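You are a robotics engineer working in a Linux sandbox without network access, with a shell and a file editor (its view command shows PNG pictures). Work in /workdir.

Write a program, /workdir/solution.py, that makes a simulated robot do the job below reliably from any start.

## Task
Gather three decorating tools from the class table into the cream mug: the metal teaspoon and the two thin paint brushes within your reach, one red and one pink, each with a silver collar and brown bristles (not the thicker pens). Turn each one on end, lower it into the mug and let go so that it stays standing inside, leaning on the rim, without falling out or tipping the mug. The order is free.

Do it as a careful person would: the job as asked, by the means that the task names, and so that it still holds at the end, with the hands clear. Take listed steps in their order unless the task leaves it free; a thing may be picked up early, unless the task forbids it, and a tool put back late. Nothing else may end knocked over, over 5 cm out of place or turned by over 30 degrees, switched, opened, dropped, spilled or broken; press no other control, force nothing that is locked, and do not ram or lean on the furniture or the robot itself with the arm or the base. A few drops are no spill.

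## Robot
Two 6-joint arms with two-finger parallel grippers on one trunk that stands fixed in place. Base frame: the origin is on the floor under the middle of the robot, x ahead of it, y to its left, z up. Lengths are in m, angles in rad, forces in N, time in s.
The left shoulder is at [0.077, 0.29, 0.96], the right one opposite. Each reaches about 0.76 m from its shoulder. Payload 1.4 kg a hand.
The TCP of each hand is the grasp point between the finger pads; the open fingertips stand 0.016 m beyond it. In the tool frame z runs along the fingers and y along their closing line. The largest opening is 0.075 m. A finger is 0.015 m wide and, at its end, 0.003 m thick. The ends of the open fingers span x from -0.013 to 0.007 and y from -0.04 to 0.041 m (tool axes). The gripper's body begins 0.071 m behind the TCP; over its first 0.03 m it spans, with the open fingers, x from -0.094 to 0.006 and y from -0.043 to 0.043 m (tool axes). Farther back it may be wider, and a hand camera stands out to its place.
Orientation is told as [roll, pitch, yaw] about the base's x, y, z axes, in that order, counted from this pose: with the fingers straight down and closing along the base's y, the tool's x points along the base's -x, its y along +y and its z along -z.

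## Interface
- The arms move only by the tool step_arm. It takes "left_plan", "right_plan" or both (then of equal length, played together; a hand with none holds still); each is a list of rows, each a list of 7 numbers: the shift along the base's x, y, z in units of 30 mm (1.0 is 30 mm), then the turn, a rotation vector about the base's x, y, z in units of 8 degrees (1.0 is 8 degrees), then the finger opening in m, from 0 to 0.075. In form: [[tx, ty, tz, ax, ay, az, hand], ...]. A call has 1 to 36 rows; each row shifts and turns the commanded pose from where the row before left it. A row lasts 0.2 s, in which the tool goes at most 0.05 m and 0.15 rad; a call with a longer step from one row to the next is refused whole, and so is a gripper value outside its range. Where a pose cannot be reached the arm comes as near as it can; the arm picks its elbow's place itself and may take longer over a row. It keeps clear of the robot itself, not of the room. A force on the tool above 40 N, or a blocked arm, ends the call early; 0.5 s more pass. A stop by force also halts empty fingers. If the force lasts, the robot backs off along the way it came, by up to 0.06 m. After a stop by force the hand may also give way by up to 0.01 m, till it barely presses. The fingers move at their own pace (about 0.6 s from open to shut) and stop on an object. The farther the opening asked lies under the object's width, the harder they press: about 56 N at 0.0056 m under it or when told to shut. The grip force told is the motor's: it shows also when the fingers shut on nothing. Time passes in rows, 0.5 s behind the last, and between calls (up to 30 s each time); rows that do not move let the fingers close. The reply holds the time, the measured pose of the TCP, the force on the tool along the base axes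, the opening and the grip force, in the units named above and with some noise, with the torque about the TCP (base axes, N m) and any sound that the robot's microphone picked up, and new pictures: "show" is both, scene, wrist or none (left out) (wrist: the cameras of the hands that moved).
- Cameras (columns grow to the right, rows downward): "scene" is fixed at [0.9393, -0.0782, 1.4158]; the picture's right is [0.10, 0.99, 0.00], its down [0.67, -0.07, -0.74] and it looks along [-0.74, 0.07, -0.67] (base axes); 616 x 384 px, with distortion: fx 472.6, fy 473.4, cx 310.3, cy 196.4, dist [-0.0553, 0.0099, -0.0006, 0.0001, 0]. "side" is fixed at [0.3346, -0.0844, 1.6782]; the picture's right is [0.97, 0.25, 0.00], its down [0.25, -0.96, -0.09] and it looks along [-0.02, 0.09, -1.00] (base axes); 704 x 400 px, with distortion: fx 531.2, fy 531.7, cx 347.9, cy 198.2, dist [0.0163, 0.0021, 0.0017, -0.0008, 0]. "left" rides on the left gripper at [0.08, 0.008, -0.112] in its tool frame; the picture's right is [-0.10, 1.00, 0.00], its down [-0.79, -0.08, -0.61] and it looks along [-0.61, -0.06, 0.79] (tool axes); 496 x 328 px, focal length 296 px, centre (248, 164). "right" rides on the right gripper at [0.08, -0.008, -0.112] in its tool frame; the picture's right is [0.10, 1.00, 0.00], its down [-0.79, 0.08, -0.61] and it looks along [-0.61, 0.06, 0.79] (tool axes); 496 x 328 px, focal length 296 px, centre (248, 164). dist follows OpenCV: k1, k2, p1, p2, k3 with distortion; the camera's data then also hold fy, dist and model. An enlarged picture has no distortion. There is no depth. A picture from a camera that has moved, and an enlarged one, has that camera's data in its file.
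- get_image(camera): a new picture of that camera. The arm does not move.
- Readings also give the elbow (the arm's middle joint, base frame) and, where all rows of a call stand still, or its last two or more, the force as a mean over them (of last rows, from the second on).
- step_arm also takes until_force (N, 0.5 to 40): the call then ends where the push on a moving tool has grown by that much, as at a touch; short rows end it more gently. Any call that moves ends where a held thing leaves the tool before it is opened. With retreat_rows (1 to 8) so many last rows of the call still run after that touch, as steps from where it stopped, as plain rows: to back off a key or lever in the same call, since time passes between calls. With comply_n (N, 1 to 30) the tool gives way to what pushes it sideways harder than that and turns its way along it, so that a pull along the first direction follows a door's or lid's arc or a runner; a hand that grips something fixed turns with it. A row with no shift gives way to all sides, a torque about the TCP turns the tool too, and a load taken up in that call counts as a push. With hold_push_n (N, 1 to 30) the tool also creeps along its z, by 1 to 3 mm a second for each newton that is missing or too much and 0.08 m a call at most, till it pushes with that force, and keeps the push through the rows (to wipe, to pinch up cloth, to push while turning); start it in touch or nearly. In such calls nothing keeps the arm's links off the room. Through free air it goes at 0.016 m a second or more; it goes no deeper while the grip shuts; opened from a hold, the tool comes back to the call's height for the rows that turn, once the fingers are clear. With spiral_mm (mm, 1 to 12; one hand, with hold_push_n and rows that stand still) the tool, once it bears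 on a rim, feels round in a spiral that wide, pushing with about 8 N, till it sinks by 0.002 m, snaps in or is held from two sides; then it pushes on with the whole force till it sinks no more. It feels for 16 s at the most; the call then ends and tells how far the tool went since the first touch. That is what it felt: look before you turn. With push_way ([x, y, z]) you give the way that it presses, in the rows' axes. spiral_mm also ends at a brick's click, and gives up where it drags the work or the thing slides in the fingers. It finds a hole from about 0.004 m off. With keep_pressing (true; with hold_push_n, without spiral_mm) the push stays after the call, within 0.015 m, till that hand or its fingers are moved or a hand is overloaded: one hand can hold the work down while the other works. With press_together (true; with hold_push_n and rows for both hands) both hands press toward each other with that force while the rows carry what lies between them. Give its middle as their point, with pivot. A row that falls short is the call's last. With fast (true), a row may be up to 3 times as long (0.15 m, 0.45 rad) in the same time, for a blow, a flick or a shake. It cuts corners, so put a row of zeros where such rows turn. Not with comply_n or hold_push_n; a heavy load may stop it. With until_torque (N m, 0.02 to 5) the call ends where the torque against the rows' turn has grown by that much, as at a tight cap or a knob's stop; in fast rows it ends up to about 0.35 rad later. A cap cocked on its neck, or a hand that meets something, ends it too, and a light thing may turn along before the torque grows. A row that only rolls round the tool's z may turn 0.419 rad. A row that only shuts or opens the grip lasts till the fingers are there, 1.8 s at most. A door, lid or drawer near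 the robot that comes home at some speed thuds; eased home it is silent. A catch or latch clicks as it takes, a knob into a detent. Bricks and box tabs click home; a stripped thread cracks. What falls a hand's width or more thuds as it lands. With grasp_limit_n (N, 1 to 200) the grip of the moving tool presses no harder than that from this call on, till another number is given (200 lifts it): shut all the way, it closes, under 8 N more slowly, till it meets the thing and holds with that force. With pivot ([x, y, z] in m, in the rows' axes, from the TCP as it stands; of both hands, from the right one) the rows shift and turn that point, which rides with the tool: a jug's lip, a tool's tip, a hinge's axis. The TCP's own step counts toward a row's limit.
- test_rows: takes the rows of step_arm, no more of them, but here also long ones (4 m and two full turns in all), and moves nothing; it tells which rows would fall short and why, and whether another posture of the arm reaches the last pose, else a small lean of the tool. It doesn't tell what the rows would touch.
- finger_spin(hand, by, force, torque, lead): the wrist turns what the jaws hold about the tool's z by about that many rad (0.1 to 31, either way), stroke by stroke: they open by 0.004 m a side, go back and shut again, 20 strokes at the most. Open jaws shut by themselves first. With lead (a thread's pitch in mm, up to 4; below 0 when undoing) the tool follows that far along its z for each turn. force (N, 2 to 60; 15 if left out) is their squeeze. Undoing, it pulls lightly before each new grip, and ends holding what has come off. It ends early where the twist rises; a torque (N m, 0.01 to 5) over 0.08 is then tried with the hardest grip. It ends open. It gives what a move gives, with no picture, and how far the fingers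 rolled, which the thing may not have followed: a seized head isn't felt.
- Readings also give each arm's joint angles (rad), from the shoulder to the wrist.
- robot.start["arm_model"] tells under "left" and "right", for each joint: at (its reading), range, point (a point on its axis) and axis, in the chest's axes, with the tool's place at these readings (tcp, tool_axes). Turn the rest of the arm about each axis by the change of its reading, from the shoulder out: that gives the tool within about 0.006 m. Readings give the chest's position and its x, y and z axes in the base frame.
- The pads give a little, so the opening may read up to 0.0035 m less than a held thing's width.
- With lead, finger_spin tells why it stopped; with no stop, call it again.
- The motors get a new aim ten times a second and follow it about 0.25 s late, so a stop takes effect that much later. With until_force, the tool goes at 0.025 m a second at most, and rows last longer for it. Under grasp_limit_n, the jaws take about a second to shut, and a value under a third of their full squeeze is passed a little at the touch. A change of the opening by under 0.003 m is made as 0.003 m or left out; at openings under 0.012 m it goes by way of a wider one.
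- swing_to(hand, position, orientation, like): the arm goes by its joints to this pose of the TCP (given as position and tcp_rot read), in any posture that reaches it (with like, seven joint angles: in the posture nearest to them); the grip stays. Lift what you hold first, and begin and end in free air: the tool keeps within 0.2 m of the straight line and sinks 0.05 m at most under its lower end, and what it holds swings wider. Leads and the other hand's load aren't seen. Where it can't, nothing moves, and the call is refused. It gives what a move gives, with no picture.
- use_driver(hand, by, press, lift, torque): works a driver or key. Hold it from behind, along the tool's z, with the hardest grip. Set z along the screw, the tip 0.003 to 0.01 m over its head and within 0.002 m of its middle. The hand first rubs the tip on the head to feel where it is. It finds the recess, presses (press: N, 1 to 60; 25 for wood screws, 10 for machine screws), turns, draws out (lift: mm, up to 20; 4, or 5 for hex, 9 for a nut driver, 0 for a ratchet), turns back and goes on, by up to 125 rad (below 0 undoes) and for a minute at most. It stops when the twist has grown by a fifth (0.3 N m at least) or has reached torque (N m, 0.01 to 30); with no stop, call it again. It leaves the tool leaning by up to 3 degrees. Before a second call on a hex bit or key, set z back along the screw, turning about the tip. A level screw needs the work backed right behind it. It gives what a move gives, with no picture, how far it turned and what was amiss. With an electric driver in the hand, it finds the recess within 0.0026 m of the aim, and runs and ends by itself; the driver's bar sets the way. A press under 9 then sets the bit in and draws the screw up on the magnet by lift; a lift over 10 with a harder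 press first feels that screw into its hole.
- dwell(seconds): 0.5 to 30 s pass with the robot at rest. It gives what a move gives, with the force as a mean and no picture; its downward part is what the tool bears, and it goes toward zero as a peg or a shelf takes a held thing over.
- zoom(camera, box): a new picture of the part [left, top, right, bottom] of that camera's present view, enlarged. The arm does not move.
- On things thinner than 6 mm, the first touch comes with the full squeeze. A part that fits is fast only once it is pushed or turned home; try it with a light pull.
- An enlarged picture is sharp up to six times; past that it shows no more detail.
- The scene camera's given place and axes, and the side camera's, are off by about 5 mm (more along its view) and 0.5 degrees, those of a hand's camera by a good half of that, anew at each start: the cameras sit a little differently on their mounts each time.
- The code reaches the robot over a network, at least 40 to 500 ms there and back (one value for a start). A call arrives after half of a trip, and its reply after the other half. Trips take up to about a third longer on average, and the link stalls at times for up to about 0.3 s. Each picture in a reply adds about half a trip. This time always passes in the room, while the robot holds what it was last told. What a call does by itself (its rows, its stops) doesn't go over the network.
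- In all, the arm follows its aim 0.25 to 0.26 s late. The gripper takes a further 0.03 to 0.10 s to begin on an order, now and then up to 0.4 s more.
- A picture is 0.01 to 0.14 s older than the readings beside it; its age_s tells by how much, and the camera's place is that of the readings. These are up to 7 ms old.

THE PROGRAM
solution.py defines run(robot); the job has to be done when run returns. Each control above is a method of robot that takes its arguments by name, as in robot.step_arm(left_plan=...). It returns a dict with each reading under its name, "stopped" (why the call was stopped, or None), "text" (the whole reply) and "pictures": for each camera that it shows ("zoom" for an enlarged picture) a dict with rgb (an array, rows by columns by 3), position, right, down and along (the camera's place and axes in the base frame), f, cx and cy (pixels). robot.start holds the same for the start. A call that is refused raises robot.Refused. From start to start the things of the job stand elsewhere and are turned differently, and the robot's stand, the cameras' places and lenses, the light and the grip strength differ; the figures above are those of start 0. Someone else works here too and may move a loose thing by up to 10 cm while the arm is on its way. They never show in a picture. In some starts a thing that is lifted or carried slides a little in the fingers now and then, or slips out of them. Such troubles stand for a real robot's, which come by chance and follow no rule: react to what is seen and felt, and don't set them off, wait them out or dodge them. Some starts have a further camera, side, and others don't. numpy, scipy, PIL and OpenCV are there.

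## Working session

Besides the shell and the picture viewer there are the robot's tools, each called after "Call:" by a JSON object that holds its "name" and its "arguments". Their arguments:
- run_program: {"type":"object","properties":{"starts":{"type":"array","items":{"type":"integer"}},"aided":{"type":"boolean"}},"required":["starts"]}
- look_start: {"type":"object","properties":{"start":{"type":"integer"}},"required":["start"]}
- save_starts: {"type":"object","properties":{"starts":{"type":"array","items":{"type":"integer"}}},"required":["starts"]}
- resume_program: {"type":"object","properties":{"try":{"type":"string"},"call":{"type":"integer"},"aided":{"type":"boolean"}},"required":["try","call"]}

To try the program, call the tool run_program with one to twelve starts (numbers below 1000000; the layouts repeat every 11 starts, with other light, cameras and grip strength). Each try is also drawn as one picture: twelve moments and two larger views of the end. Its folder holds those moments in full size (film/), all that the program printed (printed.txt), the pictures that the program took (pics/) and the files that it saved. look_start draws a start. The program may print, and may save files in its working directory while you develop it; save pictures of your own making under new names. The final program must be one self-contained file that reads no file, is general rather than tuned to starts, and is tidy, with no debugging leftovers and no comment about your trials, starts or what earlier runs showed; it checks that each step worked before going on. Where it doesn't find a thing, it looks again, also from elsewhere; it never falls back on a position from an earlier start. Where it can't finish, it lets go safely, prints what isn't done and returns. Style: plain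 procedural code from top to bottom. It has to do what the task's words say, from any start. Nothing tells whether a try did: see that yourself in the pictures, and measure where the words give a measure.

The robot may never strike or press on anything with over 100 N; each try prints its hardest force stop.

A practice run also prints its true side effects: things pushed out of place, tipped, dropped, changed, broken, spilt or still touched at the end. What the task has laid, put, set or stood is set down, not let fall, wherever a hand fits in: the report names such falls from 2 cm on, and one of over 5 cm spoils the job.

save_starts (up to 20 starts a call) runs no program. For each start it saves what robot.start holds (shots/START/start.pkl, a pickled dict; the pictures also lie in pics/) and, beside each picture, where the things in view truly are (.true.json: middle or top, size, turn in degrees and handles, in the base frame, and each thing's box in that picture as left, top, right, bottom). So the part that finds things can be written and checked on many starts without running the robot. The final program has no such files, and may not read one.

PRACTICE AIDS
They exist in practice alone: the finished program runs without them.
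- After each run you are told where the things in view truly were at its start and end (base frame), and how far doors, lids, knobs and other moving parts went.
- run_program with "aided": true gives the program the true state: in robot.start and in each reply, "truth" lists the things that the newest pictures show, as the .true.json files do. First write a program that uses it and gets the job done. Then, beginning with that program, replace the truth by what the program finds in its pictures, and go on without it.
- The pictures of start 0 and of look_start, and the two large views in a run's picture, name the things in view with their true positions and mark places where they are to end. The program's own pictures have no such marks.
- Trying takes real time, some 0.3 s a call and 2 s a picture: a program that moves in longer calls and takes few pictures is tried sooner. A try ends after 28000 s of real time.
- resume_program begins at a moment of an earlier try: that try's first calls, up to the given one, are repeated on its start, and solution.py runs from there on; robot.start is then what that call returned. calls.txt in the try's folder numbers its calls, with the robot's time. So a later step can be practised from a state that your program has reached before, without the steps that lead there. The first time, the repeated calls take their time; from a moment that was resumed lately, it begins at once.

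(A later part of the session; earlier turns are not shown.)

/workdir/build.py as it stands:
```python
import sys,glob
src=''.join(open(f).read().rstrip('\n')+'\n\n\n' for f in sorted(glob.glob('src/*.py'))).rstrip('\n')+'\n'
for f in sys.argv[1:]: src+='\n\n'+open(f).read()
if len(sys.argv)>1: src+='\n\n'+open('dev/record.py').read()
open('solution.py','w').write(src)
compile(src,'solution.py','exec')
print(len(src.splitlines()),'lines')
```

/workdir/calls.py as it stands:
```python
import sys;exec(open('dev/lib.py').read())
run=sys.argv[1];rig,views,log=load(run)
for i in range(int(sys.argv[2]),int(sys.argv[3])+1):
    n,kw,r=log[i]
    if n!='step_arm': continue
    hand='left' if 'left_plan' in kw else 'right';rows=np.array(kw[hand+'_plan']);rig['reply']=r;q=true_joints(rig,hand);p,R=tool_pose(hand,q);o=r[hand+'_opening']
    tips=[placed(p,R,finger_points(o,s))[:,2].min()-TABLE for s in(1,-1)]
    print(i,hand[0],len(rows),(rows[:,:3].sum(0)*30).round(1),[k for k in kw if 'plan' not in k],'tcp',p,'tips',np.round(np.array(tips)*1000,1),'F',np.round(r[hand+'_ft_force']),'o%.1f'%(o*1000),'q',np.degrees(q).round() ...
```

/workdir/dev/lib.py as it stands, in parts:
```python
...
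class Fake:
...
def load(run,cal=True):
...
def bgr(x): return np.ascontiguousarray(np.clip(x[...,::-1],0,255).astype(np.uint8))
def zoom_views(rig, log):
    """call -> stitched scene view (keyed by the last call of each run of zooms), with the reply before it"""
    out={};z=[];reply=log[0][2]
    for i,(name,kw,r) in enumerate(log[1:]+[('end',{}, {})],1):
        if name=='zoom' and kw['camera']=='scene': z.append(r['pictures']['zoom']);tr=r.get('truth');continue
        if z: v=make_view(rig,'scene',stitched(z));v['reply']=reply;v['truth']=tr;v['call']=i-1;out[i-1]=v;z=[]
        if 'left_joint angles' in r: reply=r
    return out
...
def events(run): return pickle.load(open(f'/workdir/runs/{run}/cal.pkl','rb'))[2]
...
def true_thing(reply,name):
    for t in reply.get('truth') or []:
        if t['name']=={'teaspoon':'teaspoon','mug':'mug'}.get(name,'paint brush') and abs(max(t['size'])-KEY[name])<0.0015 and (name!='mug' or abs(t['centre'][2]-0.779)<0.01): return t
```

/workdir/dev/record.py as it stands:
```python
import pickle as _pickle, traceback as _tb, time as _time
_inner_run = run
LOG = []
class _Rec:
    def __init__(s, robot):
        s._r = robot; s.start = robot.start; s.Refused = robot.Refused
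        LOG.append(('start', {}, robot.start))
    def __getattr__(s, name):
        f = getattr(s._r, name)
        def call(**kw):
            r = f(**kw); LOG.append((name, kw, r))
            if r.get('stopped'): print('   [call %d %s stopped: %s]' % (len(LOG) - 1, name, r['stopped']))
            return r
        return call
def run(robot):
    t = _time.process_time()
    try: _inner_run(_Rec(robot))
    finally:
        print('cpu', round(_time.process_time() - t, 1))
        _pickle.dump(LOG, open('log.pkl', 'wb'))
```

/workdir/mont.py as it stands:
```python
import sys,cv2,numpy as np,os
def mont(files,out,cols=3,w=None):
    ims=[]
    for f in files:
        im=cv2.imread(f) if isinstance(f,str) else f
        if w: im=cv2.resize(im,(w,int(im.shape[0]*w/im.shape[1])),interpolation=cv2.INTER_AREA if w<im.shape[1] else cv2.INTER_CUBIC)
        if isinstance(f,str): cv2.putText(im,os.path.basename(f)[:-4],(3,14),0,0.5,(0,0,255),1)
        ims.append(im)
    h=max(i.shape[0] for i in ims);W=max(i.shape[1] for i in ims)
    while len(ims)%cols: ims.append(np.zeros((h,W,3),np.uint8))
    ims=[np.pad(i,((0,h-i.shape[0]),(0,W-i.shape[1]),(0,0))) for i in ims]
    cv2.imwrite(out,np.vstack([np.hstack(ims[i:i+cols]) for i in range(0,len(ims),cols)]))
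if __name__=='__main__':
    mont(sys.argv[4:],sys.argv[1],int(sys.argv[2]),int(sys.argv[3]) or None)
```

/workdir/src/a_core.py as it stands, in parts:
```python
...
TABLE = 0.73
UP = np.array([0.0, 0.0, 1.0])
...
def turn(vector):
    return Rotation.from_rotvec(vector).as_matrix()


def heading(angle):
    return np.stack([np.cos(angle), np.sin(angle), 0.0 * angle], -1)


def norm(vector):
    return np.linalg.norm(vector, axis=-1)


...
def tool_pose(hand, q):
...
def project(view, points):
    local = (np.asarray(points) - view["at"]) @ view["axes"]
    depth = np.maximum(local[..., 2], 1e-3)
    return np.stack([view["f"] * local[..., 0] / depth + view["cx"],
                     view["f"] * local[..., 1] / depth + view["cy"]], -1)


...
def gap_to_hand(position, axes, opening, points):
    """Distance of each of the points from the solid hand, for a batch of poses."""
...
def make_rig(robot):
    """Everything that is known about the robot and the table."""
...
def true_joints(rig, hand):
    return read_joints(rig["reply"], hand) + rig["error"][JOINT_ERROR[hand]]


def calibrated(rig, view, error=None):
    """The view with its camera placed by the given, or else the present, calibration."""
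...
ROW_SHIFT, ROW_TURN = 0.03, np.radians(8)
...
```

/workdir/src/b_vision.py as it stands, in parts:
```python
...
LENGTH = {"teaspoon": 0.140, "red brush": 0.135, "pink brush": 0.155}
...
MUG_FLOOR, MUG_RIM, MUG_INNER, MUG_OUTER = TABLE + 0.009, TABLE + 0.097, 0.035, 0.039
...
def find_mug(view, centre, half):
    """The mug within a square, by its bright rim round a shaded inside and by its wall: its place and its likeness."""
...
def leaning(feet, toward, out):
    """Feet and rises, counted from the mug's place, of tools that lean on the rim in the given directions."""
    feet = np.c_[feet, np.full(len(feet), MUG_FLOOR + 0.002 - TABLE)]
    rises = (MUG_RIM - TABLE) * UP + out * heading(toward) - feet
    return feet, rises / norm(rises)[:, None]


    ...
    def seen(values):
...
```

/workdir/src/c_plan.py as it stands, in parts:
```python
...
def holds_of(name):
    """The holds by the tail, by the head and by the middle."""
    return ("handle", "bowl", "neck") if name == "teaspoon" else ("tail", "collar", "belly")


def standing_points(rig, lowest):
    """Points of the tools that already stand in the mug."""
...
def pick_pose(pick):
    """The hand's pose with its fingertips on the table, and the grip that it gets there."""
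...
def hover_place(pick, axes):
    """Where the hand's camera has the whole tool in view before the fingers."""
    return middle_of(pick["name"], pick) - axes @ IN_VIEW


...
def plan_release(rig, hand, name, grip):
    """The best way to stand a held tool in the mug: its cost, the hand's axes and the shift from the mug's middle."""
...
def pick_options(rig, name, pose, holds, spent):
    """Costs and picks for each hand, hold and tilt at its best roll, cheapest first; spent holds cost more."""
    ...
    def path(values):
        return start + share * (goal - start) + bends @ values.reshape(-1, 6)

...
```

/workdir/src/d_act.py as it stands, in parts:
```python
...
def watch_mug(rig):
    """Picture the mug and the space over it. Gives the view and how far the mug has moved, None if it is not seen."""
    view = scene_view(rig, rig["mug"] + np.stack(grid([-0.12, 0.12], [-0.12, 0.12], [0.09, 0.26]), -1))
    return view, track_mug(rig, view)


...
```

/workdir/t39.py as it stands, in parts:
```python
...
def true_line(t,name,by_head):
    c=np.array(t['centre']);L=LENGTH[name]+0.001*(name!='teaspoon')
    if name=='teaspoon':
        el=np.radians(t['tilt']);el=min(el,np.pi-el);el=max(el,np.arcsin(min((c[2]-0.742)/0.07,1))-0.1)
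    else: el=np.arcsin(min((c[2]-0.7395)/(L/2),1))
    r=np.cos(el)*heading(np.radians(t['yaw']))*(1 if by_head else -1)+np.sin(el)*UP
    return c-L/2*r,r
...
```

```bash
cd /workdir; cat t49.py; cat t32.py; cat > t60.py <<'EOF'
exec(open('dev/lib.py').read())
st=pickle.load(open('dev/starts.pkl','rb'))
s=st[0] if not isinstance(st,dict) else list(st.values())[0]
rig=make_rig(Fake(s));rig['hands']=['left','right'];rig['mug']=np.array([0.521,-0.108,TABLE])
for deg in (95,105,115,125):
  toward=np.radians([deg]);f,r=leaning(-0.02*heading(toward)[:,:2],toward,0.037)
  rig['standing']={'teaspoon':dict(foot=f[0],rise=r[0],by_head=True,seen=True)}
  name='red brush';way=heading(np.radians(-161.));pose=dict(tail=np.array([0.585,0.023,0.7335])-0.068*way,way=way,up=UP)
  print(deg,standing_points(rig,MUG_RIM)[-3:])
  for c,p in pick_options(rig,name,pose,holds_of(name)[:2],[])[:5]:
    pos,axes,grip=pick_pose(p);hov=hover_place(p,axes);sh=np.linspace(0,1,9)[:,None];pl=hov+sh*(pos+0.04*UP-hov)
    g=lambda o:np.round(1000*gap_to_hand(pl,np.array([axes]*9),o,standing_points(rig,MUG_RIM)).min(-1))
    print('  %.1f+%.1f'%(c,plan_release(rig,p['hand'],name,grip)[0]),p['hand'],p['hold'],np.degrees([p['tilt'],p['roll']]),g(0.024),g(0.075))
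EOF
python3 t60.py
```

```text
# real layouts with one tool shifted like the mover does
exec(open('dev/lib.py').read())
from multiprocessing import Pool
cv2.setNumThreads(1)
K={'teaspoon':'spoon','red brush':'red','pink brush':'pink'}
def job(s):
    rig=load('006_start%d'%s)[0];out=[];rng=np.random.default_rng(s+100*SEED);L=layout(s);rig['mug']=np.r_[L['mug'][0][:2],TABLE];rig['standing']={}
    for name in LENGTH:
        c0,u0,_=L[K[name]];ln=LENGTH[name]
        for i in range(N+1):
            while True:
                c=c0+(i>0)*rng.uniform(0.05,0.1)*heading(np.array(rng.uniform(0,6.3)));u=turn((i>0)*rng.uniform(-.3,.3)*UP)@u0;tail=np.r_[(c-u*ln/2)[:2],LYING_HEIGHT[name]]
                dm=norm((tail+np.linspace(0,ln,8)[:,None]*u-rig['mug'])[:,:2]).min()
                if dm>0.055 or i==0: break
            p=plan_pick(rig,name,dict(tail=tail,way=u,up=UP),[]);r=min(norm((c-shoulder(h))[:2]) for h in SIDE)
            tag=f'L{s} {name[:4]} r{r:.2f} dm{dm:.3f}';case=(s,name,tail,u,rig['mug'],dict(rig['standing']))
            if p is None: out.append(('none',tag,i,case));continue
            kind='direct'
            if 'laid' in p:
                tag+=f" roll{np.degrees(p['roll']):.0f} c{pick_cost(rig,p):.1f}";p=plan_pick(rig,name,dict(p['laid'],up=UP),[]);kind='shift'
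                if not p or 'laid' in p: out.append(('shift-bad',tag,i,case));continue
            pos,ax,g=pick_pose(p);c1=pick_cost(rig,p);c2,axes,_=plan_release(rig,p['hand'],name,g)
            out.append((kind if c1+c2<8 else 'costly',tag+f' {p["hand"][0]} {p["hold"]} t{np.degrees(p["tilt"]):.0f} e{np.degrees(joints_for(p["hand"],pos,ax)[2]):.0f} {c1:.1f} {c2:.1f}',i,case))
            if i==0: rs=axes@g['rise'];toward=np.arctan2(rs[1:2],rs[:1]);f,rr=leaning(-0.03*heading(toward)[:,:2],toward,0.031);st={'foot':f[0],'rise':rr[0],'by_head':p['by_head']}
        rig['standing'][name]=st
    return out
N=int(sys.argv[1]);SEED=int(sys.argv[2])
R=sum(Pool(2).map(job,range(11),1),[]);pickle.dump(R,open('dev/t32.pkl','wb'))
import collections;print(collections.Counter(r[0] for r in R if r[2]))
print(' | '.join(r[1][:7]+r[1][r[1].index('dm')+7:] for r in R if r[2]==0))
for r in R:
    if r[0] not in('direct','shift'): print(r[0],r[1])
exec(open('dev/lib.py').read())
from multiprocessing import Pool
cv2.setNumThreads(1)
MAT={0:(.537,-.066,45),1:(.537,-.066,45),4:(.537,-.066,45),8:(.537,-.066,45),5:(.607,-.065,45),2:(.429,-.113,-45),3:(.583,-.076,0),6:(.483,-.176,0),7:(.583,-.126,0),9:(.583,-.176,0),10:(.433,-.226,0)}
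BOX={'mug':(-.12,-.01,0.0,.17),'teaspoon':(-.07,.06,-.2,-.02),'red brush':(-.13,.08,.19,.29),'pink brush':(-.09,.04,.3,.4)}
def job(s):
    rig=load('006_start%d'%s)[0];out=[];rng=np.random.default_rng(s+100*SEED);x,y,a=MAT[s]
    def draw(k):
        while True:
            b=BOX[k];p=turn(np.radians(a)*UP)@[rng.uniform(*b[:2]),rng.uniform(*b[2:]),0]+[x,y,TABLE]
            if min(norm((p-shoulder(h))[:2]) for h in SIDE)<RMAX: return p
    for i in range(N):
        rig['mug']=draw('mug');rig['standing']={}
        for name in LENGTH:
            while True:
                c=draw(name);u=heading(np.array(rng.uniform(0,6.3)));ln=LENGTH[name];tail=np.r_[(c-u*ln/2)[:2],LYING_HEIGHT[name]]
                dm=norm((tail+np.linspace(0,ln,8)[:,None]*u-rig['mug'])[:,:2]).min()
                if dm>0.06: break
            t=time.time();p=plan_pick(rig,name,dict(tail=tail,way=u,up=UP),[]);t=time.time()-t;r=min(norm((c-shoulder(h))[:2]) for h in SIDE)
            tag=f'L{s} {name[:4]} r{r:.2f} mugr{min(norm((rig["mug"]-shoulder(h))[:2]) for h in SIDE):.2f} dm{dm:.3f}'
            case=(s,name,tail,u,rig['mug'],dict(rig['standing']))
            if p is None: out.append(('none',tag,t,case));continue
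            kind='direct'
            if 'laid' in p:
                tag+=f" roll{np.degrees(p['roll']):.0f} c{pick_cost(rig,p):.1f}";p=plan_pick(rig,name,dict(p['laid'],up=UP),[]);kind='shift'
                if not p or 'laid' in p: out.append(('shift-bad',tag,t,case));continue
            g=pick_pose(p)[2];c1=pick_cost(rig,p);c2,axes,_=plan_release(rig,p['hand'],name,g)
            out.append((kind if c1+c2<8 else 'costly',tag+f' {p["hold"]} {c1:.1f} {c2:.1f}',t,case))
            rs=axes@g['rise'];toward=np.arctan2(rs[1:2],rs[:1])+rng.normal(0,0.8);f,rr=leaning(-0.03*heading(toward)[:,:2],toward,0.031)
            rig['standing'][name]={'foot':f[0],'rise':rr[0],'by_head':p['by_head']}
    return out
N=int(sys.argv[1]);SEED=int(sys.argv[2]);RMAX=float(sys.argv[3])
R=sum(Pool(2).map(job,range(11),1),[]);pickle.dump(R,open('dev/t32.pkl','wb'))
import collections;print(collections.Counter(r[0] for r in R),'max t',max(r[2] for r in R))
for r in R:
    if r[0]!='direct': print(r[0],r[1])
95 [[ 0.516 -0.051  0.858]
 [ 0.506 -0.065  0.837]
 [ 0.528 -0.063  0.837]]
  1.0+15.6 left collar [ 17. -12.] [54. 51. 45. 38. 32. 28. 26. 26. 25.] [29. 25. 19. 13. 13. 15. 16. 17. 19.]
  1.0+10.3 left collar [24. -8.] [43. 38. 32. 25. 19. 15. 14. 14. 14.] [17. 12.  7.  2. -2.  0.  4.  8.  9.]
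  1.6+24.5 left collar [ 10. -16.] [64. 61. 58. 52. 45. 38. 33. 31. 30.] [38. 35. 33. 26. 27. 28. 29. 26. 27.]
  1.6+7.6 left collar [ 31. -12.] [51. 44. 38. 32. 26. 22. 20. 19. 18.] [26. 20. 15. 10.  4.  2.  1.  4.  7.]
  1.6+3.9 right collar [ 31. -12.] [51. 44. 38. 32. 26. 22. 20. 19. 18.] [26. 20. 15. 10.  4.  2.  1.  4.  7.]
105 [[ 0.506 -0.053  0.858]
 [ 0.499 -0.068  0.837]
 [ 0.52  -0.063  0.837]]
  0.9+11.1 left collar [24. -8.] [39. 34. 28. 22. 17. 16. 17. 18. 19.] [13.  8.  3.  4.  7.  9. 11. 13. 16.]
  1.0+16.8 left collar [ 17. -12.] [52. 47. 41. 35. 30. 26. 25. 27. 28.] [27. 22. 20. 21. 23. 22. 23. 24. 26.]
  1.6+25.7 left collar [ 10. -16.] [62. 59. 56. 49. 42. 38. 38. 39. 38.] [36. 34. 35. 36. 37. 33. 32. 33. 34.]
  1.6+6.9 left collar [ 31. -12.] [46. 39. 33. 27. 22. 19. 18. 18. 17.] [21. 16. 10.  5.  2.  1.  3.  9.  9.]
  1.6+4.6 right collar [ 31. -12.] [46. 39. 33. 27. 22. 19. 18. 18. 17.] [21. 16. 10.  5.  2.  1.  3.  9.  9.]
115 [[ 0.497 -0.056  0.858]
 [ 0.492 -0.073  0.837]
 [ 0.512 -0.064  0.837]]
  0.9+10.8 left collar [24. -8.] [37. 31. 26. 22. 21. 20. 20. 23. 27.] [11.  9. 11. 14. 14. 16. 18. 20. 22.]
  1.0+18.6 left collar [ 17. -12.] [52. 46. 40. 34. 32. 34. 35. 33. 33.] [26. 28. 29. 31. 27. 28. 30. 31. 33.]
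  1.3+6.6 left collar [31. -8.] [34. 27. 21. 16. 14. 14. 14. 15. 17.] [ 8.  3. -2. -3.  0.  6.  7. 10. 13.]
  1.3+4.3 right collar [31. -8.] [34. 27. 21. 16. 14. 14. 14. 15. 17.] [ 8.  3. -2. -3.  0.  6.  7. 10. 13.]
  1.6+28.3 left collar [ 10. -16.] [62. 59. 55. 48. 47. 47. 48. 42. 42.] [43. 43. 41. 38. 38. 39. 40. 41. 42.]
125 [[ 0.488 -0.061  0.858]
 [ 0.487 -0.078  0.837]
 [ 0.505 -0.066  0.837]]
  0.9+11.2 left collar [24. -8.] [36. 31. 26. 24. 25. 27. 29. 28. 30.] [16. 18. 20. 18. 21. 23. 25. 27. 30.]
  1.0+19.5 left collar [ 17. -12.] [52. 46. 40. 40. 42. 43. 37. 39. 40.] [36. 35. 33. 33. 34. 36. 37. 39. 40.]
  1.3+6.4 left collar [31. -8.] [31. 25. 20. 18. 18. 19. 21. 23. 25.] [ 7.  2.  3.  6.  9. 11. 14. 17. 20.]
  1.3+4.2 right collar [31. -8.] [31. 25. 20. 18. 18. 19. 21. 23. 25.] [ 7.  2.  3.  6.  9. 11. 14. 17. 20.]
  1.4+6.0 right collar [24.  0.] [15. 15. 17. 19. 21. 19. 22. 24. 26.] [13. 10. 12. 15. 17. 19. 22. 24. 26.]
```

```bash
cd /workdir; cat > dev/stop2.py <<'EOF'
_aim = aim
class _Done(Exception): pass
def aim(rig, pick):
    r = _aim(rig, pick)
    if pick['name'] == 'red brush':
        watch_mug(rig)
        raise _Done
    return r
_run2 = run
def run(robot):
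    try: _run2(robot)
    except _Done: pass
EOF
python3 build.py dev/trace.py dev/stop2.py
cat > t61.py <<'EOF'
# smallest gaps between the hand (along its rows) and the tools standing in the mug (true poses), per phase
exec(open('t39.py').read().split('def job')[0])
def job(run):
    log=pickle.load(open(f'runs/{run}/log.pkl','rb'));E=events(run);rig=make_rig(Fake(log[0][2]));last={};res={};prev=log[0][2];k=0;dirs=[]
    for i,(n,kw,r) in enumerate(log[1:],1):
        while k+1<len(E) and E[k+1]['call']<i: k+=1
        e=E[k];rig['error']=e['error'];rig['mug']=e['mug']
        if n=='step_arm' and e['standing'] and 'mug' in last:
            hand='left' if 'left_plan' in kw else 'right';m=last['mug'];mc=np.array(m['centre'])-0.019*heading(np.radians(m['yaw']))
            st={}
            for name,t in e['standing'].items():
                if name in last and last[name]['centre'][2]>0.77 and t['seen']:
                    f,ri=true_line(last[name],name,t['by_head']);st[name]=dict(t,foot=f-np.r_[mc[:2],TABLE],rise=ri)
            if st:
                rig['standing']=st;pts=standing_points(rig,MUG_RIM)
                rig['reply']=prev;p0,R0=tool_pose(hand,true_joints(rig,hand));rig['reply']=r;p1,R1=tool_pose(hand,true_joints(rig,hand))
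                rows=np.array(kw[hand+'_plan']);P=[p0];R=[R0]
                for row in rows: P.append(P[-1]+row[:3]*ROW_SHIFT);R.append(turn(row[3:6]*ROW_TURN)@R[-1])
                P=np.array(P);R=np.array(R);sh=np.linspace(0,1,len(P))[:,None];P=P+sh*(p1-P[-1]);R=turn(sh*Rotation.from_matrix(R1@R[-1].T).as_rotvec())@R
                o0,o1=prev[hand+'_opening'],r[hand+'_opening'];o=np.interp(np.arange(len(P)),[1,4],[o0,o1])
                g=min(gap_to_hand(P[j],R[j],o[j],pts).min() for j in range(len(P)))
                over=norm((p1-rig['mug'])[:2])<0.06 or norm((p0-rig['mug'])[:2])<0.06
                key=('rel' if over else 'pick')
                if g<res.get(key,(1,))[0]: res[key]=(g,i)
        if 'left_joint angles' in r: prev=r
        for kk in list(LENGTH)+['mug']:
            t=true_thing(r,kk)
            if t: last[kk]=t
    return run,res
if __name__=='__main__':
  from multiprocessing import Pool
  R=Pool(2).map(job,sorted(os.path.basename(p) for a in sys.argv[1:] for p in glob.glob('runs/%s*'%a) if os.path.exists(p+'/cal.pkl')))
  for key in('pick','rel'):
    print(key,' '.join('%s(L%d,c%d):%.0f'%(r[:3]+'_'+r[9:],int(r[9:])%11,x[key][1],1000*x[key][0]) for r,x in sorted((a for a in R if key in a[1]),key=lambda a:a[1][key][0])))
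EOF
python3 t61.py 020 021 022 023 026 027
```

```text
1582 lines
pick 022_53(L9,c96):1 027_76(L10,c89):13 027_68(L2,c99):14 021_53(L9,c93):14 023_131(L10,c75):15 022_64(L9,c114):18 023_120(L10,c89):24 021_55(L0,c81):25 023_61(L6,c126):26 021_56(L1,c224):28 027_72(L6,c86):28 026_977(L9,c106):30 022_62(L7,c86):33 023_7(L7,c104):37 020_47(L3,c74):39 027_73(L7,c103):46 022_61(L6,c199):52 021_60(L5,c113):56 020_50(L6,c111):58 023_103(L4,c83):60 021_57(L2,c83):66 027_78(L1,c78):72 027_75(L9,c114):73 020_48(L4,c123):76 021_59(L4,c86):83 023_65(L10,c101):85 021_54(L10,c105):85 027_70(L4,c84):86 022_54(L10,c84):87 027_71(L5,c87):89 026_207(L9,c136):91 022_56(L1,c71):95 027_66(L0,c71):96 020_51(L7,c83):97 020_143(L0,c120):97 027_67(L1,c78):115 023_111(L1,c94):117 022_58(L3,c90):120 021_58(L3,c91):129 027_69(L3,c80):132 021_52(L8,c128):137 026_866(L8,c89):147 026_210(L1,c95):154 020_52(L8,c169):174 023_41(L8,c128):176 020_38(L5,c85):178 020_49(L5,c168):180 021_107(L8,c140):184 022_63(L8,c116):195 027_74(L8,c144):201
rel 022_53(L9,c157):0 023_111(L1,c113):4 021_53(L9,c155):9 023_61(L6,c155):10 022_58(L3,c157):13 023_7(L7,c183):15 027_71(L5,c135):15 020_50(L6,c142):15 022_64(L9,c125):17 022_62(L7,c159):18 026_210(L1,c114):19 023_65(L10,c130):19 021_52(L8,c171):19 021_107(L8,c171):20 021_57(L2,c156):20 021_60(L5,c144):20 020_52(L8,c153):20 021_54(L10,c129):21 026_866(L8,c118):21 023_41(L8,c113):22 027_78(L1,c93):22 021_55(L0,c110):22 027_66(L0,c96):22 022_54(L10,c157):22 020_49(L5,c199):23 021_59(L4,c110):23 020_143(L0,c159):23 023_103(L4,c162):24 027_68(L2,c128):25 023_120(L10,c160):25 027_76(L10,c159):25 022_63(L8,c105):25 020_38(L5,c103):25 027_70(L4,c160):26 027_74(L8,c175):26 022_56(L1,c95):26 020_51(L7,c156):26 023_131(L10,c160):27 026_977(L9,c154):28 027_72(L6,c132):28 022_61(L6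,c177):28 027_73(L7,c132):28 027_75(L9,c143):29 021_56(L1,c89):29 020_48(L4,c110):30 021_58(L3,c110):31 027_67(L1,c118):32 020_47(L3,c130):34 026_207(L9,c202):36 027_69(L3,c121):39
```

Call:
{"name": "run_program", "arguments": {"starts": [2000], "aided": true}}

```text
start 2000: the program ran to its end; ended at 205 s after 123 calls; force stops 0; side effects: none; picture: runs/029_start2000/film.png
truly, at the start (base frame, m): paint brush middle [0.492, 0.172, 0.733], turned -28.0 degrees; desk mug top [0.521, -0.108, 0.739], turned 3.0 degrees; paint brush middle [0.585, 0.023, 0.733], turned -161.0 degrees; teaspoon middle [0.627, -0.235, 0.739], turned 88.0 degrees; mug middle [0.539, -0.107, 0.779], turned 3.0 degrees; work mat middle [0.583, -0.176, 0.731], turned 0.0 degrees; wooden rolling pin middle [0.71, -0.179, 0.743], turned 80.0 degrees; white paper sheet middle [0.579, 0.378, 0.73], its own corners [[0.487, 0.248, 0.73], [0.677, 0.253, 0.73], [0.671, 0.508, 0.73], [0.481, 0.503, 0.73]], 100% lying open; wooden rolling pin middle [0.585, 0.584, 0.743], turned 4.0 degrees; mobile phone middle [0.556, 0.662, 0.734], turned 4.0 degrees
truly, at the end (base frame, m): paint brush middle [0.492, 0.172, 0.733], turned -28.0 degrees; desk mug top [0.523, -0.11, 0.739], turned 3.0 degrees; paint brush middle [0.585, 0.023, 0.733], turned -161.0 degrees; teaspoon middle [0.518, -0.103, 0.798], turned 171.0 degrees; mug middle [0.541, -0.109, 0.779], turned 3.0 degrees; work mat middle [0.586, -0.178, 0.731], turned 0.0 degrees; large round pastry cutter middle [0.77, 0.107, 0.745], turned 0.0 degrees; wooden rolling pin middle [0.71, -0.179, 0.743], turned 80.0 degrees; dusting pouch middle [0.794, -0.078, 0.774], turned 40.0 degrees; cornflour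 pot middle [0.794, -0.078, 0.749], turned 0.0 degrees; fluted pastry cutter middle [0.747, 0.194, 0.748], turned 0.0 degrees; dusting pouch middle [0.737, 0.263, 0.78], turned 80.0 degrees; cornflour pot middle [0.737, 0.263, 0.749], turned 0.0 degrees; glass ramekin middle [0.858, 0.071, 0.749], turned 0.0 degrees; yellow fondant bag middle [0.797, -0.219, 0.74], turned 2.0 degrees; white paper sheet middle [0.579, 0.378, 0.73], its own corners [[0.487, 0.248, 0.73], [0.677, 0.253, 0.73], [0.671, 0.508, 0.73], [0.481, 0.503, 0.73]], 100% lying open
truly, parts that move: plain cupcake box lid turns from 0 (shut) to 125 (open) degrees: 143.2 at the start, 143.2 to 143.2 on the way, 143.2 at the end
.
The teaspoon: it had to be laid down nearer first.
teas r neck t10 r14 h0.51 n0.62 o4.9
teas r bowl t31 r0 h0.40 n0.22 h0.46 n0.24 o27.0 m2 held0.33 d8 o27.0 m1 held0.33 d8 o27.0 m1 m2 L6 T2:0.24
red  r collar t31 r-4 h0.82 n0.81 m1
cpu 35.9
```

```bash
cd /workdir && cat > t62.py <<'EOF'
exec(open('t39.py').read().split('def job')[0])
ang=lambda v:np.degrees(np.arctan2(v[1],v[0]));wrap=lambda a:(a+180)%360-180
def job(run):
    log=pickle.load(open(f'runs/{run}/log.pkl','rb'));E=events(run);out=[];seen=set();last={};k=0
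    for e in E:
        if e['tag']!='stand': continue
        while k<=e['call']:
            for kk in list(LENGTH)+['mug']:
                t=true_thing(log[k][2],kk)
                if t: last[kk]=t
            k+=1
        name=e['name'];t=last[name];m=last['mug'];mc=np.array(m['centre'])-0.019*heading(np.radians(m['yaw']))
        if t['centre'][2]<0.77: continue
        bh=e['expected']['by_head'];f,r=true_line(t,name,bh);f=f-np.r_[mc[:2],TABLE];top=f+LENGTH[name]*r;g=e['found'][0];gt=g['foot']+LENGTH[name]*g['rise']
        out.append(dict(run=run,name=name,first=name not in seen,n=len(e['standing']),bh=bh,dev=wrap(ang(top)-ang(e['expected']['rise'])),err=1000*norm(top-gt),score=e['found'][1],out=1000*norm(top[:2]),z=top[2]+TABLE,est=wrap(ang(gt)-ang(e['expected']['rise']))));seen.add(name)
    return out
if __name__=='__main__':
  from multiprocessing import Pool
  R=sum(Pool(2).map(job,sorted(os.path.basename(p) for a in sys.argv[1:] for p in glob.glob('runs/%s*'%a) if os.path.exists(p+'/cal.pkl'))),[])
  for name in LENGTH:
    for bh in (False,True):
      X=[r for r in R if r['name']==name and r['bh']==bh and r['first']]
      print(name,'by_head' if bh else 'by_tail','dev',np.sort(np.abs([r['dev'] for r in X])).round().astype(int))
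      X=[r for r in R if r['name']==name and r['bh']==bh and r['n']<3]
      if X: print('   top err (n<3)',np.sort([r['err'] for r in X]).round().astype(int)[-14:],len(X),'out',np.percentile([r['out'] for r in X],[0,50,100]),'z',np.percentile([r['z'] for r in X],[0,50,100]))
  print([(r['run'],r['name'][:4],r['n'],round(r['err']),round(r['score'],2)) for r in R if r['n']<3 and r['err']>22])
EOF
python3 t62.py 020 021 022 023 026 027; for a in "022_start53 150 158" "023_start111 106 114" "021_start53 150 156" "023_start61 148 156"; do echo $a; python3 calls.py $a; done; grep -v truly runs/022_start53/printed.txt runs/023_start111/printed.txt | cut -c1-200
```

```text
teaspoon by_tail dev [ 0  1  1  1  2  2  2  3  3  4  4  4  4  5  5  5  6  6  7  8  9  9 12 12 33]
   top err (n<3) [10 11 12 12 13 13 13 16 17 17 46 47 47 50] 50 out [43.065 47.142 50.213] z [0.866 0.868 0.874]
teaspoon by_head dev [  0   5   6  10  10  14  15  17  17  19  19  21  22  24  27  29  31  37  39  44  58  66  94 113 147]
   top err (n<3) [10 10 11 12 14 16 18 18 19 20 21 24 33 76] 51 out [45.213 60.416 65.932] z [0.854 0.865 0.874]
red brush by_tail dev [ 2  3  3  3  3  4  4  5  6  7  8  8  8  9  9 10 10 11 12 13 13 14 18 18 19 22 22 22 23 23 24 29 44 47]
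   top err (n<3) [3 3 4 4 4 4 4 4 4 5 5 6 7 7] 34 out [45.712 47.635 54.638] z [0.846 0.848 0.862]
red brush by_head dev [ 1  2  4  6  7  8 11 20 20 21 24 26 28 39 42 44]
   top err (n<3) [ 2  2  3  3  3  3  3  3  3  5  5  6  8 20] 17 out [44.989 47.453 48.527] z [0.848 0.85  0.864]
pink brush by_tail dev [ 0  1  6  7  8  9 11 13 13 14 15 19 21 24 25 31 52 81]
pink brush by_head dev [ 0  2  2  2  2  2  4  7  7  8  9  9  9  9  9  9 10 11 12 14 14 14 15 16 17 21 22 24 32 43 46 58]
[('020_start51', 'teas', 2, 50, np.float64(0.12)), ('021_start55', 'teas', 2, 47, np.float64(0.22)), ('022_start61', 'teas', 2, 46, np.float64(0.13)), ('023_start65', 'teas', 2, 47, np.float64(0.2)), ('026_start210', 'teas', 2, 24, np.float64(0.14)), ('027_start71', 'teas', 2, 33, np.float64(0.12)), ('027_start78', 'teas', 2, 76, np.float64(0.16))]
022_start53 150 158
151 l 4 [  7.3  -2.1 -47.5] ['until_force'] tcp [ 0.503 -0.064  0.936] tips [137.  146.1] F [-4.  3.  1.] o2.9 q [-23.  59.  59.  36. 151. 100.] 
152 l 2 [  0.7   1.9 -14.1] [] tcp [ 0.503 -0.064  0.928] tips [128.1 137. ] F [-7.  1.  2.] o2.9 q [-22.  60.  59.  36. 152.  99.] 
154 l 4 [  6.7  -1.8 -54.3] ['until_force'] tcp [ 0.511 -0.067  0.875] tips [77.5 86.1] F [-6.  2.  2.] o2.9 q [-23.  66.  57.  31. 150. 100.] 
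155 l 1 [-0.9  1.3 -1. ] [] tcp [ 0.512 -0.066  0.874] tips [75.9 84.6] F [-6.  2.  3.] o2.9 q [-22.  67.  56.  31. 151. 100.] 
157 l 2 [0. 0. 0.] [] tcp [ 0.511 -0.066  0.87 ] tips [69.  83.7] F [0. 0. 2.] o24.0 q [-22.  67.  57.  30. 151. 100.] 
158 l 6 [ 6.3 25.7 97.7] [] tcp [ 0.513 -0.039  0.941] tips [143.1 155.2] F [ 0.  0. -3.] o24.0 q [-20.  62.  49.  51. 151.  94.] 
023_start111 106 114
108 l 4 [  8.3   4.8 -46.9] ['until_force'] tcp [ 0.322 -0.053  0.863] tips [112.  115.8] F [-1.  0.  2.] o2.8 q [-35.  42.  89.  48. 127.  80.] 
109 l 1 [ 0.2  0.6 -1.8] [] tcp [ 0.32  -0.051  0.858] tips [106.7 110.3] F [-7.  3.  2.] o2.8 q [-35.  43.  89.  48. 128.  79.] 
112 l 2 [0. 0. 0.] [] tcp [ 0.32  -0.051  0.858] tips [105.5 111.6] F [-4.  2.  1.] o23.9 q [-35.  43.  89.  48. 128.  79.] 
113 l 6 [ 10.5  15.2 104. ] [] tcp [ 0.331 -0.036  0.952] tips [199.6 204.5] F [ 1. -2. -2.] o23.9 q [-33.  37.  75.  70. 128.  76.] 
114 l 3 [ 19.5  11.8 -18.6] [] tcp [ 0.353 -0.024  0.938] tips [190.6 191.9] F [ 5. -2.  1.] o75.0 q [-33.  33.  80.  65. 116.  93.] 
021_start53 150 156
151 l 3 [  4.   -0.1 -44.3] ['until_force'] tcp [ 0.517 -0.097  0.888] tips [82.7 88.6] F [ 6. -1.  2.] o2.9 q [-25.  76.  39.  38. 156. 107.] 
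152 l 1 [-2.   1.2 -5.6] [] tcp [ 0.515 -0.096  0.878] tips [71.9 77.5] F [10. -2. -0.] o2.9 q [-25.  76.  41.  36. 156. 107.] 
154 l 2 [0. 0. 0.] [] tcp [ 0.514 -0.096  0.877] tips [70.3 79.3] F [-7.  1.  1.] o23.8 q [-25.  76.  40.  37. 156. 107.] 
155 l 6 [ 8.4 26.5 91.5] [] tcp [ 0.521 -0.07   0.951] tips [145.7 153.9] F [12. -3. -3.] o23.8 q [-22.  74.  28.  59. 156. 101.] 
156 l 6 [-12.  -16.6 -23.3] [] tcp [ 0.51  -0.079  0.932] tips [175.3 194.6] F [-8.  5. -4.] o74.8 q [-30.  62.  32.  67. 113. 102.] 
023_start61 148 156
150 l 4 [  3.9  -8.  -45.4] ['until_force'] tcp [ 0.461 -0.124  0.861] tips [63.2 71.3] F [-7.  3.  4.] o3.2 q [-30.  69.  56.  30. 150. 101.] 
151 l 1 [ 1.3 -0.4 -0.9] [] tcp [ 0.464 -0.125  0.858] tips [61.1 69. ] F [ 5. -1. -0.] o3.2 q [-30.  70.  53.  32. 150. 100.] 
154 l 2 [0. 0. 0.] [] tcp [ 0.463 -0.124  0.855] tips [55.5 68.7] F [ 2.  0. -0.] o24.1 q [-30.  70.  54.  32. 150. 100.] 
155 l 6 [ 8.5 24.7 97.5] [] tcp [ 0.471 -0.103  0.937] tips [139.2 151.7] F [ 1. -0. -2.] o24.1 q [-28.  64.  45.  52. 150.  95.] 
156 l 32 [-34.2 -35.9  -6.3] [] tcp [ 0.434 -0.138  0.946] tips [208.8 188.5] F [ 4. -8.  2.] o75.0 q [-60.  61.  30.  71.  66. -96.] 
runs/022_start53/printed.txt:.
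runs/022_start53/printed.txt:The teaspoon: it had to be laid down nearer first.
runs/022_start53/printed.txt:teas r neck t10 r14 h0.56 n0.61 o5.3
runs/022_start53/printed.txt:teas r bowl t31 r0 h0.49 n0.23 o26.6 m3 held0.37 d5 o26.6 m1 held0.35 d2 o26.6 m0 m3 L4 T2:0.29
runs/022_start53/printed.txt:red  r collar t31 r-8 h0.86 n0.86 o4.0 m1 held0.94 d7 o4.0 m0 held0.93 d1 o4.0 m0 m1 L11 T2:0.34 R2:0.55
runs/022_start53/printed.txt:The teaspoon and both brushes stand in the mug.
runs/022_start53/printed.txt:pink l tail t31 r0 h0.70 n0.66 o2.9 m0 held0.74 d5 o2.9 m0 held0.79 d1 o2.9 m0 m1 L14 T2:0.16 R2:0.45 P2:0.55
runs/022_start53/printed.txt:cpu 56.2
runs/023_start111/printed.txt:.
runs/023_start111/printed.txt:teas r bowl t31 r0 h0.75 n0.58 o26.4 m0 held0.42 d6 o26.4 m0 held0.41 d2 o26.4 m0 m1 L3 T2:0.19
runs/023_start111/printed.txt:red  l tail t31 r0 h0.68 n0.67 o2.8 m1 held0.08 d1 o2.8 m5 held0.08 d0 o2.8 m? m? L22 T2:0.14 R2:0.58
runs/023_start111/printed.txt:The teaspoon and both brushes stand in the mug.
runs/023_start111/printed.txt:pink l collar t-10 r0 h0.87 n0.55 o4.0 m1 held0.49 d8 o4.0 m0 held0.53 d1 o4.0 m1 m5 L18 T2:0.18 R2:0.53 P2:0.42
runs/023_start111/printed.txt:cpu 68.6
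```

```bash
cd /workdir && cat > t63.py <<'EOF'
# overlay fitted standing tools on the top view: t63.py run:n ...
exec(open('dev/lib.py').read())
out=[]
for a in sys.argv[1:]:
    run,n=a.split(':');rig,views,log=load(run);E=events(run)
    es=[e for e in E if e['tag']=='stand' and len(e['standing'])==int(n)];es=[e for e in es if e['call']==es[0]['call']]
    ab=[e for e in E if e['tag']=='above' and e['call']<es[0]['call']][-1];rig['error']=ab['error']
    v=calibrated(rig,[v for v in views if v['call']==ab['call']][0]);mug,sc=find_mug(v,es[0]['mug'],0.03)
    rig['error']=es[0]['error'];sv=zoom_views(rig,log)[es[0]['call']]
    for v,m in((v,mug),(sv,es[0]['mug'])):
        c=project(v,(m+0.1*UP)[None])[0];h=norm(project(v,(m+0.1*UP+0.08*v['axes'][:,0])[None])[0]-c);k=110/h
        im=cv2.warpAffine(bgr(v['rgb']),np.array([[k,0,110-c[0]*k],[0,k,110-c[1]*k]]),(220,220),flags=cv2.INTER_CUBIC)
        for e in es:
            for g,col in((e['expected'],(255,0,0)),(e['found'][0],(0,255,0))):
                if e['name']!='teaspoon': continue
                p=(project(v,m+np.array([g['foot'],g['foot']+LENGTH[e['name']]*g['rise']]))-c)*k+110
                cv2.line(im,tuple(p[0].astype(int)),tuple(p[1].astype(int)),col,1,cv2.LINE_AA)
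        cv2.putText(im,run[:3]+'_'+run[9:],(3,14),0,0.5,(0,0,255),1);out.append(im)
mont(out,'v/m.png',6)
EOF
python3 t63.py 020_start51:2 021_start55:2 022_start61:2 023_start65:2 026_start210:2 027_start71:2 027_start78:2 027_start69:3 022_start53:2; cat t47.py
```

```text
# standing detector on logged checks: present vs absent tools. 'make' caches crops
exec(open('dev/lib.py').read())
_g=grey_of
def grey_of(view,cast,spread): return view['grey'] if 'grey' in view else _g(view,cast,spread)
def crop(v,mug):
    c=project(v,mug+np.stack(grid([-.11,.11],[-.11,.11],[0,.17]),-1)) if v['camera']=='scene' else np.array([[0,0],[9999,9999]])
    lo=np.maximum(c.min(0),0).astype(int);hi=c.max(0).astype(int)
    w={k:x for k,x in v.items() if k in('at','axes','f','cx','cy','camera','cast','tool')}
    w['cx']-=lo[0];w['cy']-=lo[1];w['rgb']=np.clip(v['rgb'][lo[1]:hi[1],lo[0]:hi[0]],0,255).round().astype(np.uint8);w['clear']=v['clear'][lo[1]:hi[1],lo[0]:hi[0]].copy()
    w['grey']=_g(v,v['cast'],0.1);return w
def make(run):
    rig,views,log=load(run);Z=zoom_views(rig,log);V={v['call']:v for v in views if not v['zoom']};out={};above=None
    for e in events(run):
        rig['error']=e['error']
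        if e['tag']=='above': above=calibrated(rig,V[e['call']])
        if e['tag']=='stand' and e['call'] in Z:
            if e['call'] not in out:
                vs,ms=[calibrated(rig,Z[e['call']])],[e['mug']]
                if above is not None:
                    m,s=find_mug(above,e['mug'],0.03)
                    if s>=SURE_OF_MUG: vs.append(above);ms.append(m)
                above=None
                tr={n:next((x for x in (true_thing(log[c][2],n) for c in range(e['call'],e['call']-14,-1)) if x),None) for n in LENGTH}
                out[e['call']]=dict(run=run,call=e['call'],views=[crop(v,m) for v,m in zip(vs,ms)],mugs=ms,exp={},inside={n:t is not None and t['centre'][2]>0.78 for n,t in tr.items()})
            out[e['call']]['exp'][e['name']]=e['expected']
    return list(out.values())
def job(i):
    x=B[i];vs=[dict(v,rgb=v['rgb'].astype(np.float32)) for v in x['views']];rng=np.random.default_rng(i);res=[]
    for n in LENGTH:
        ex=x['exp'].get(n)
        if ex is None:
            a=rng.uniform(0,6.3,1);f,r=leaning(-0.02*heading(a)[:,:2],a,0.031);ex=dict(foot=f[0],rise=r[0],by_head=bool(rng.integers(2)))
        res.append((n,x['inside'][n] or n in x['exp'] and not x['run'].startswith(('014','015')),find_standing(vs,x['mugs'],n,ex)[1],x['run'][9:],x['call'],len(vs)))
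    return res
from multiprocessing import Pool
cv2.setNumThreads(1)
if len(sys.argv)>1:
    runs=sorted(os.path.basename(p) for a in sys.argv[1:] for p in glob.glob('runs/%s*'%a))
    B=sum(Pool(2).map(make,runs,1),[]);pickle.dump(B,open('dev/stand.pkl','wb'))
B=pickle.load(open('dev/stand.pkl','rb'))
R=sum(Pool(2).map(job,range(len(B)),4),[])
print(len(B),'checks, without top view:',sum(len(b['views'])==1 for b in B))
for n in LENGTH:
    T=sorted([r for r in R if r[0]==n and r[1]],key=lambda r:r[2]);F=sorted([r for r in R if r[0]==n and not r[1]],key=lambda r:-r[2])
    f=lambda L:' '.join('%.2f(%s@%d)'%(r[2],r[3],r[4]) for r in L[:6])
    print(n,len(T),len(F),'median %.2f'%np.median([r[2] for r in T]),'\n  in ',f(T),'\n  out',f(F))
```

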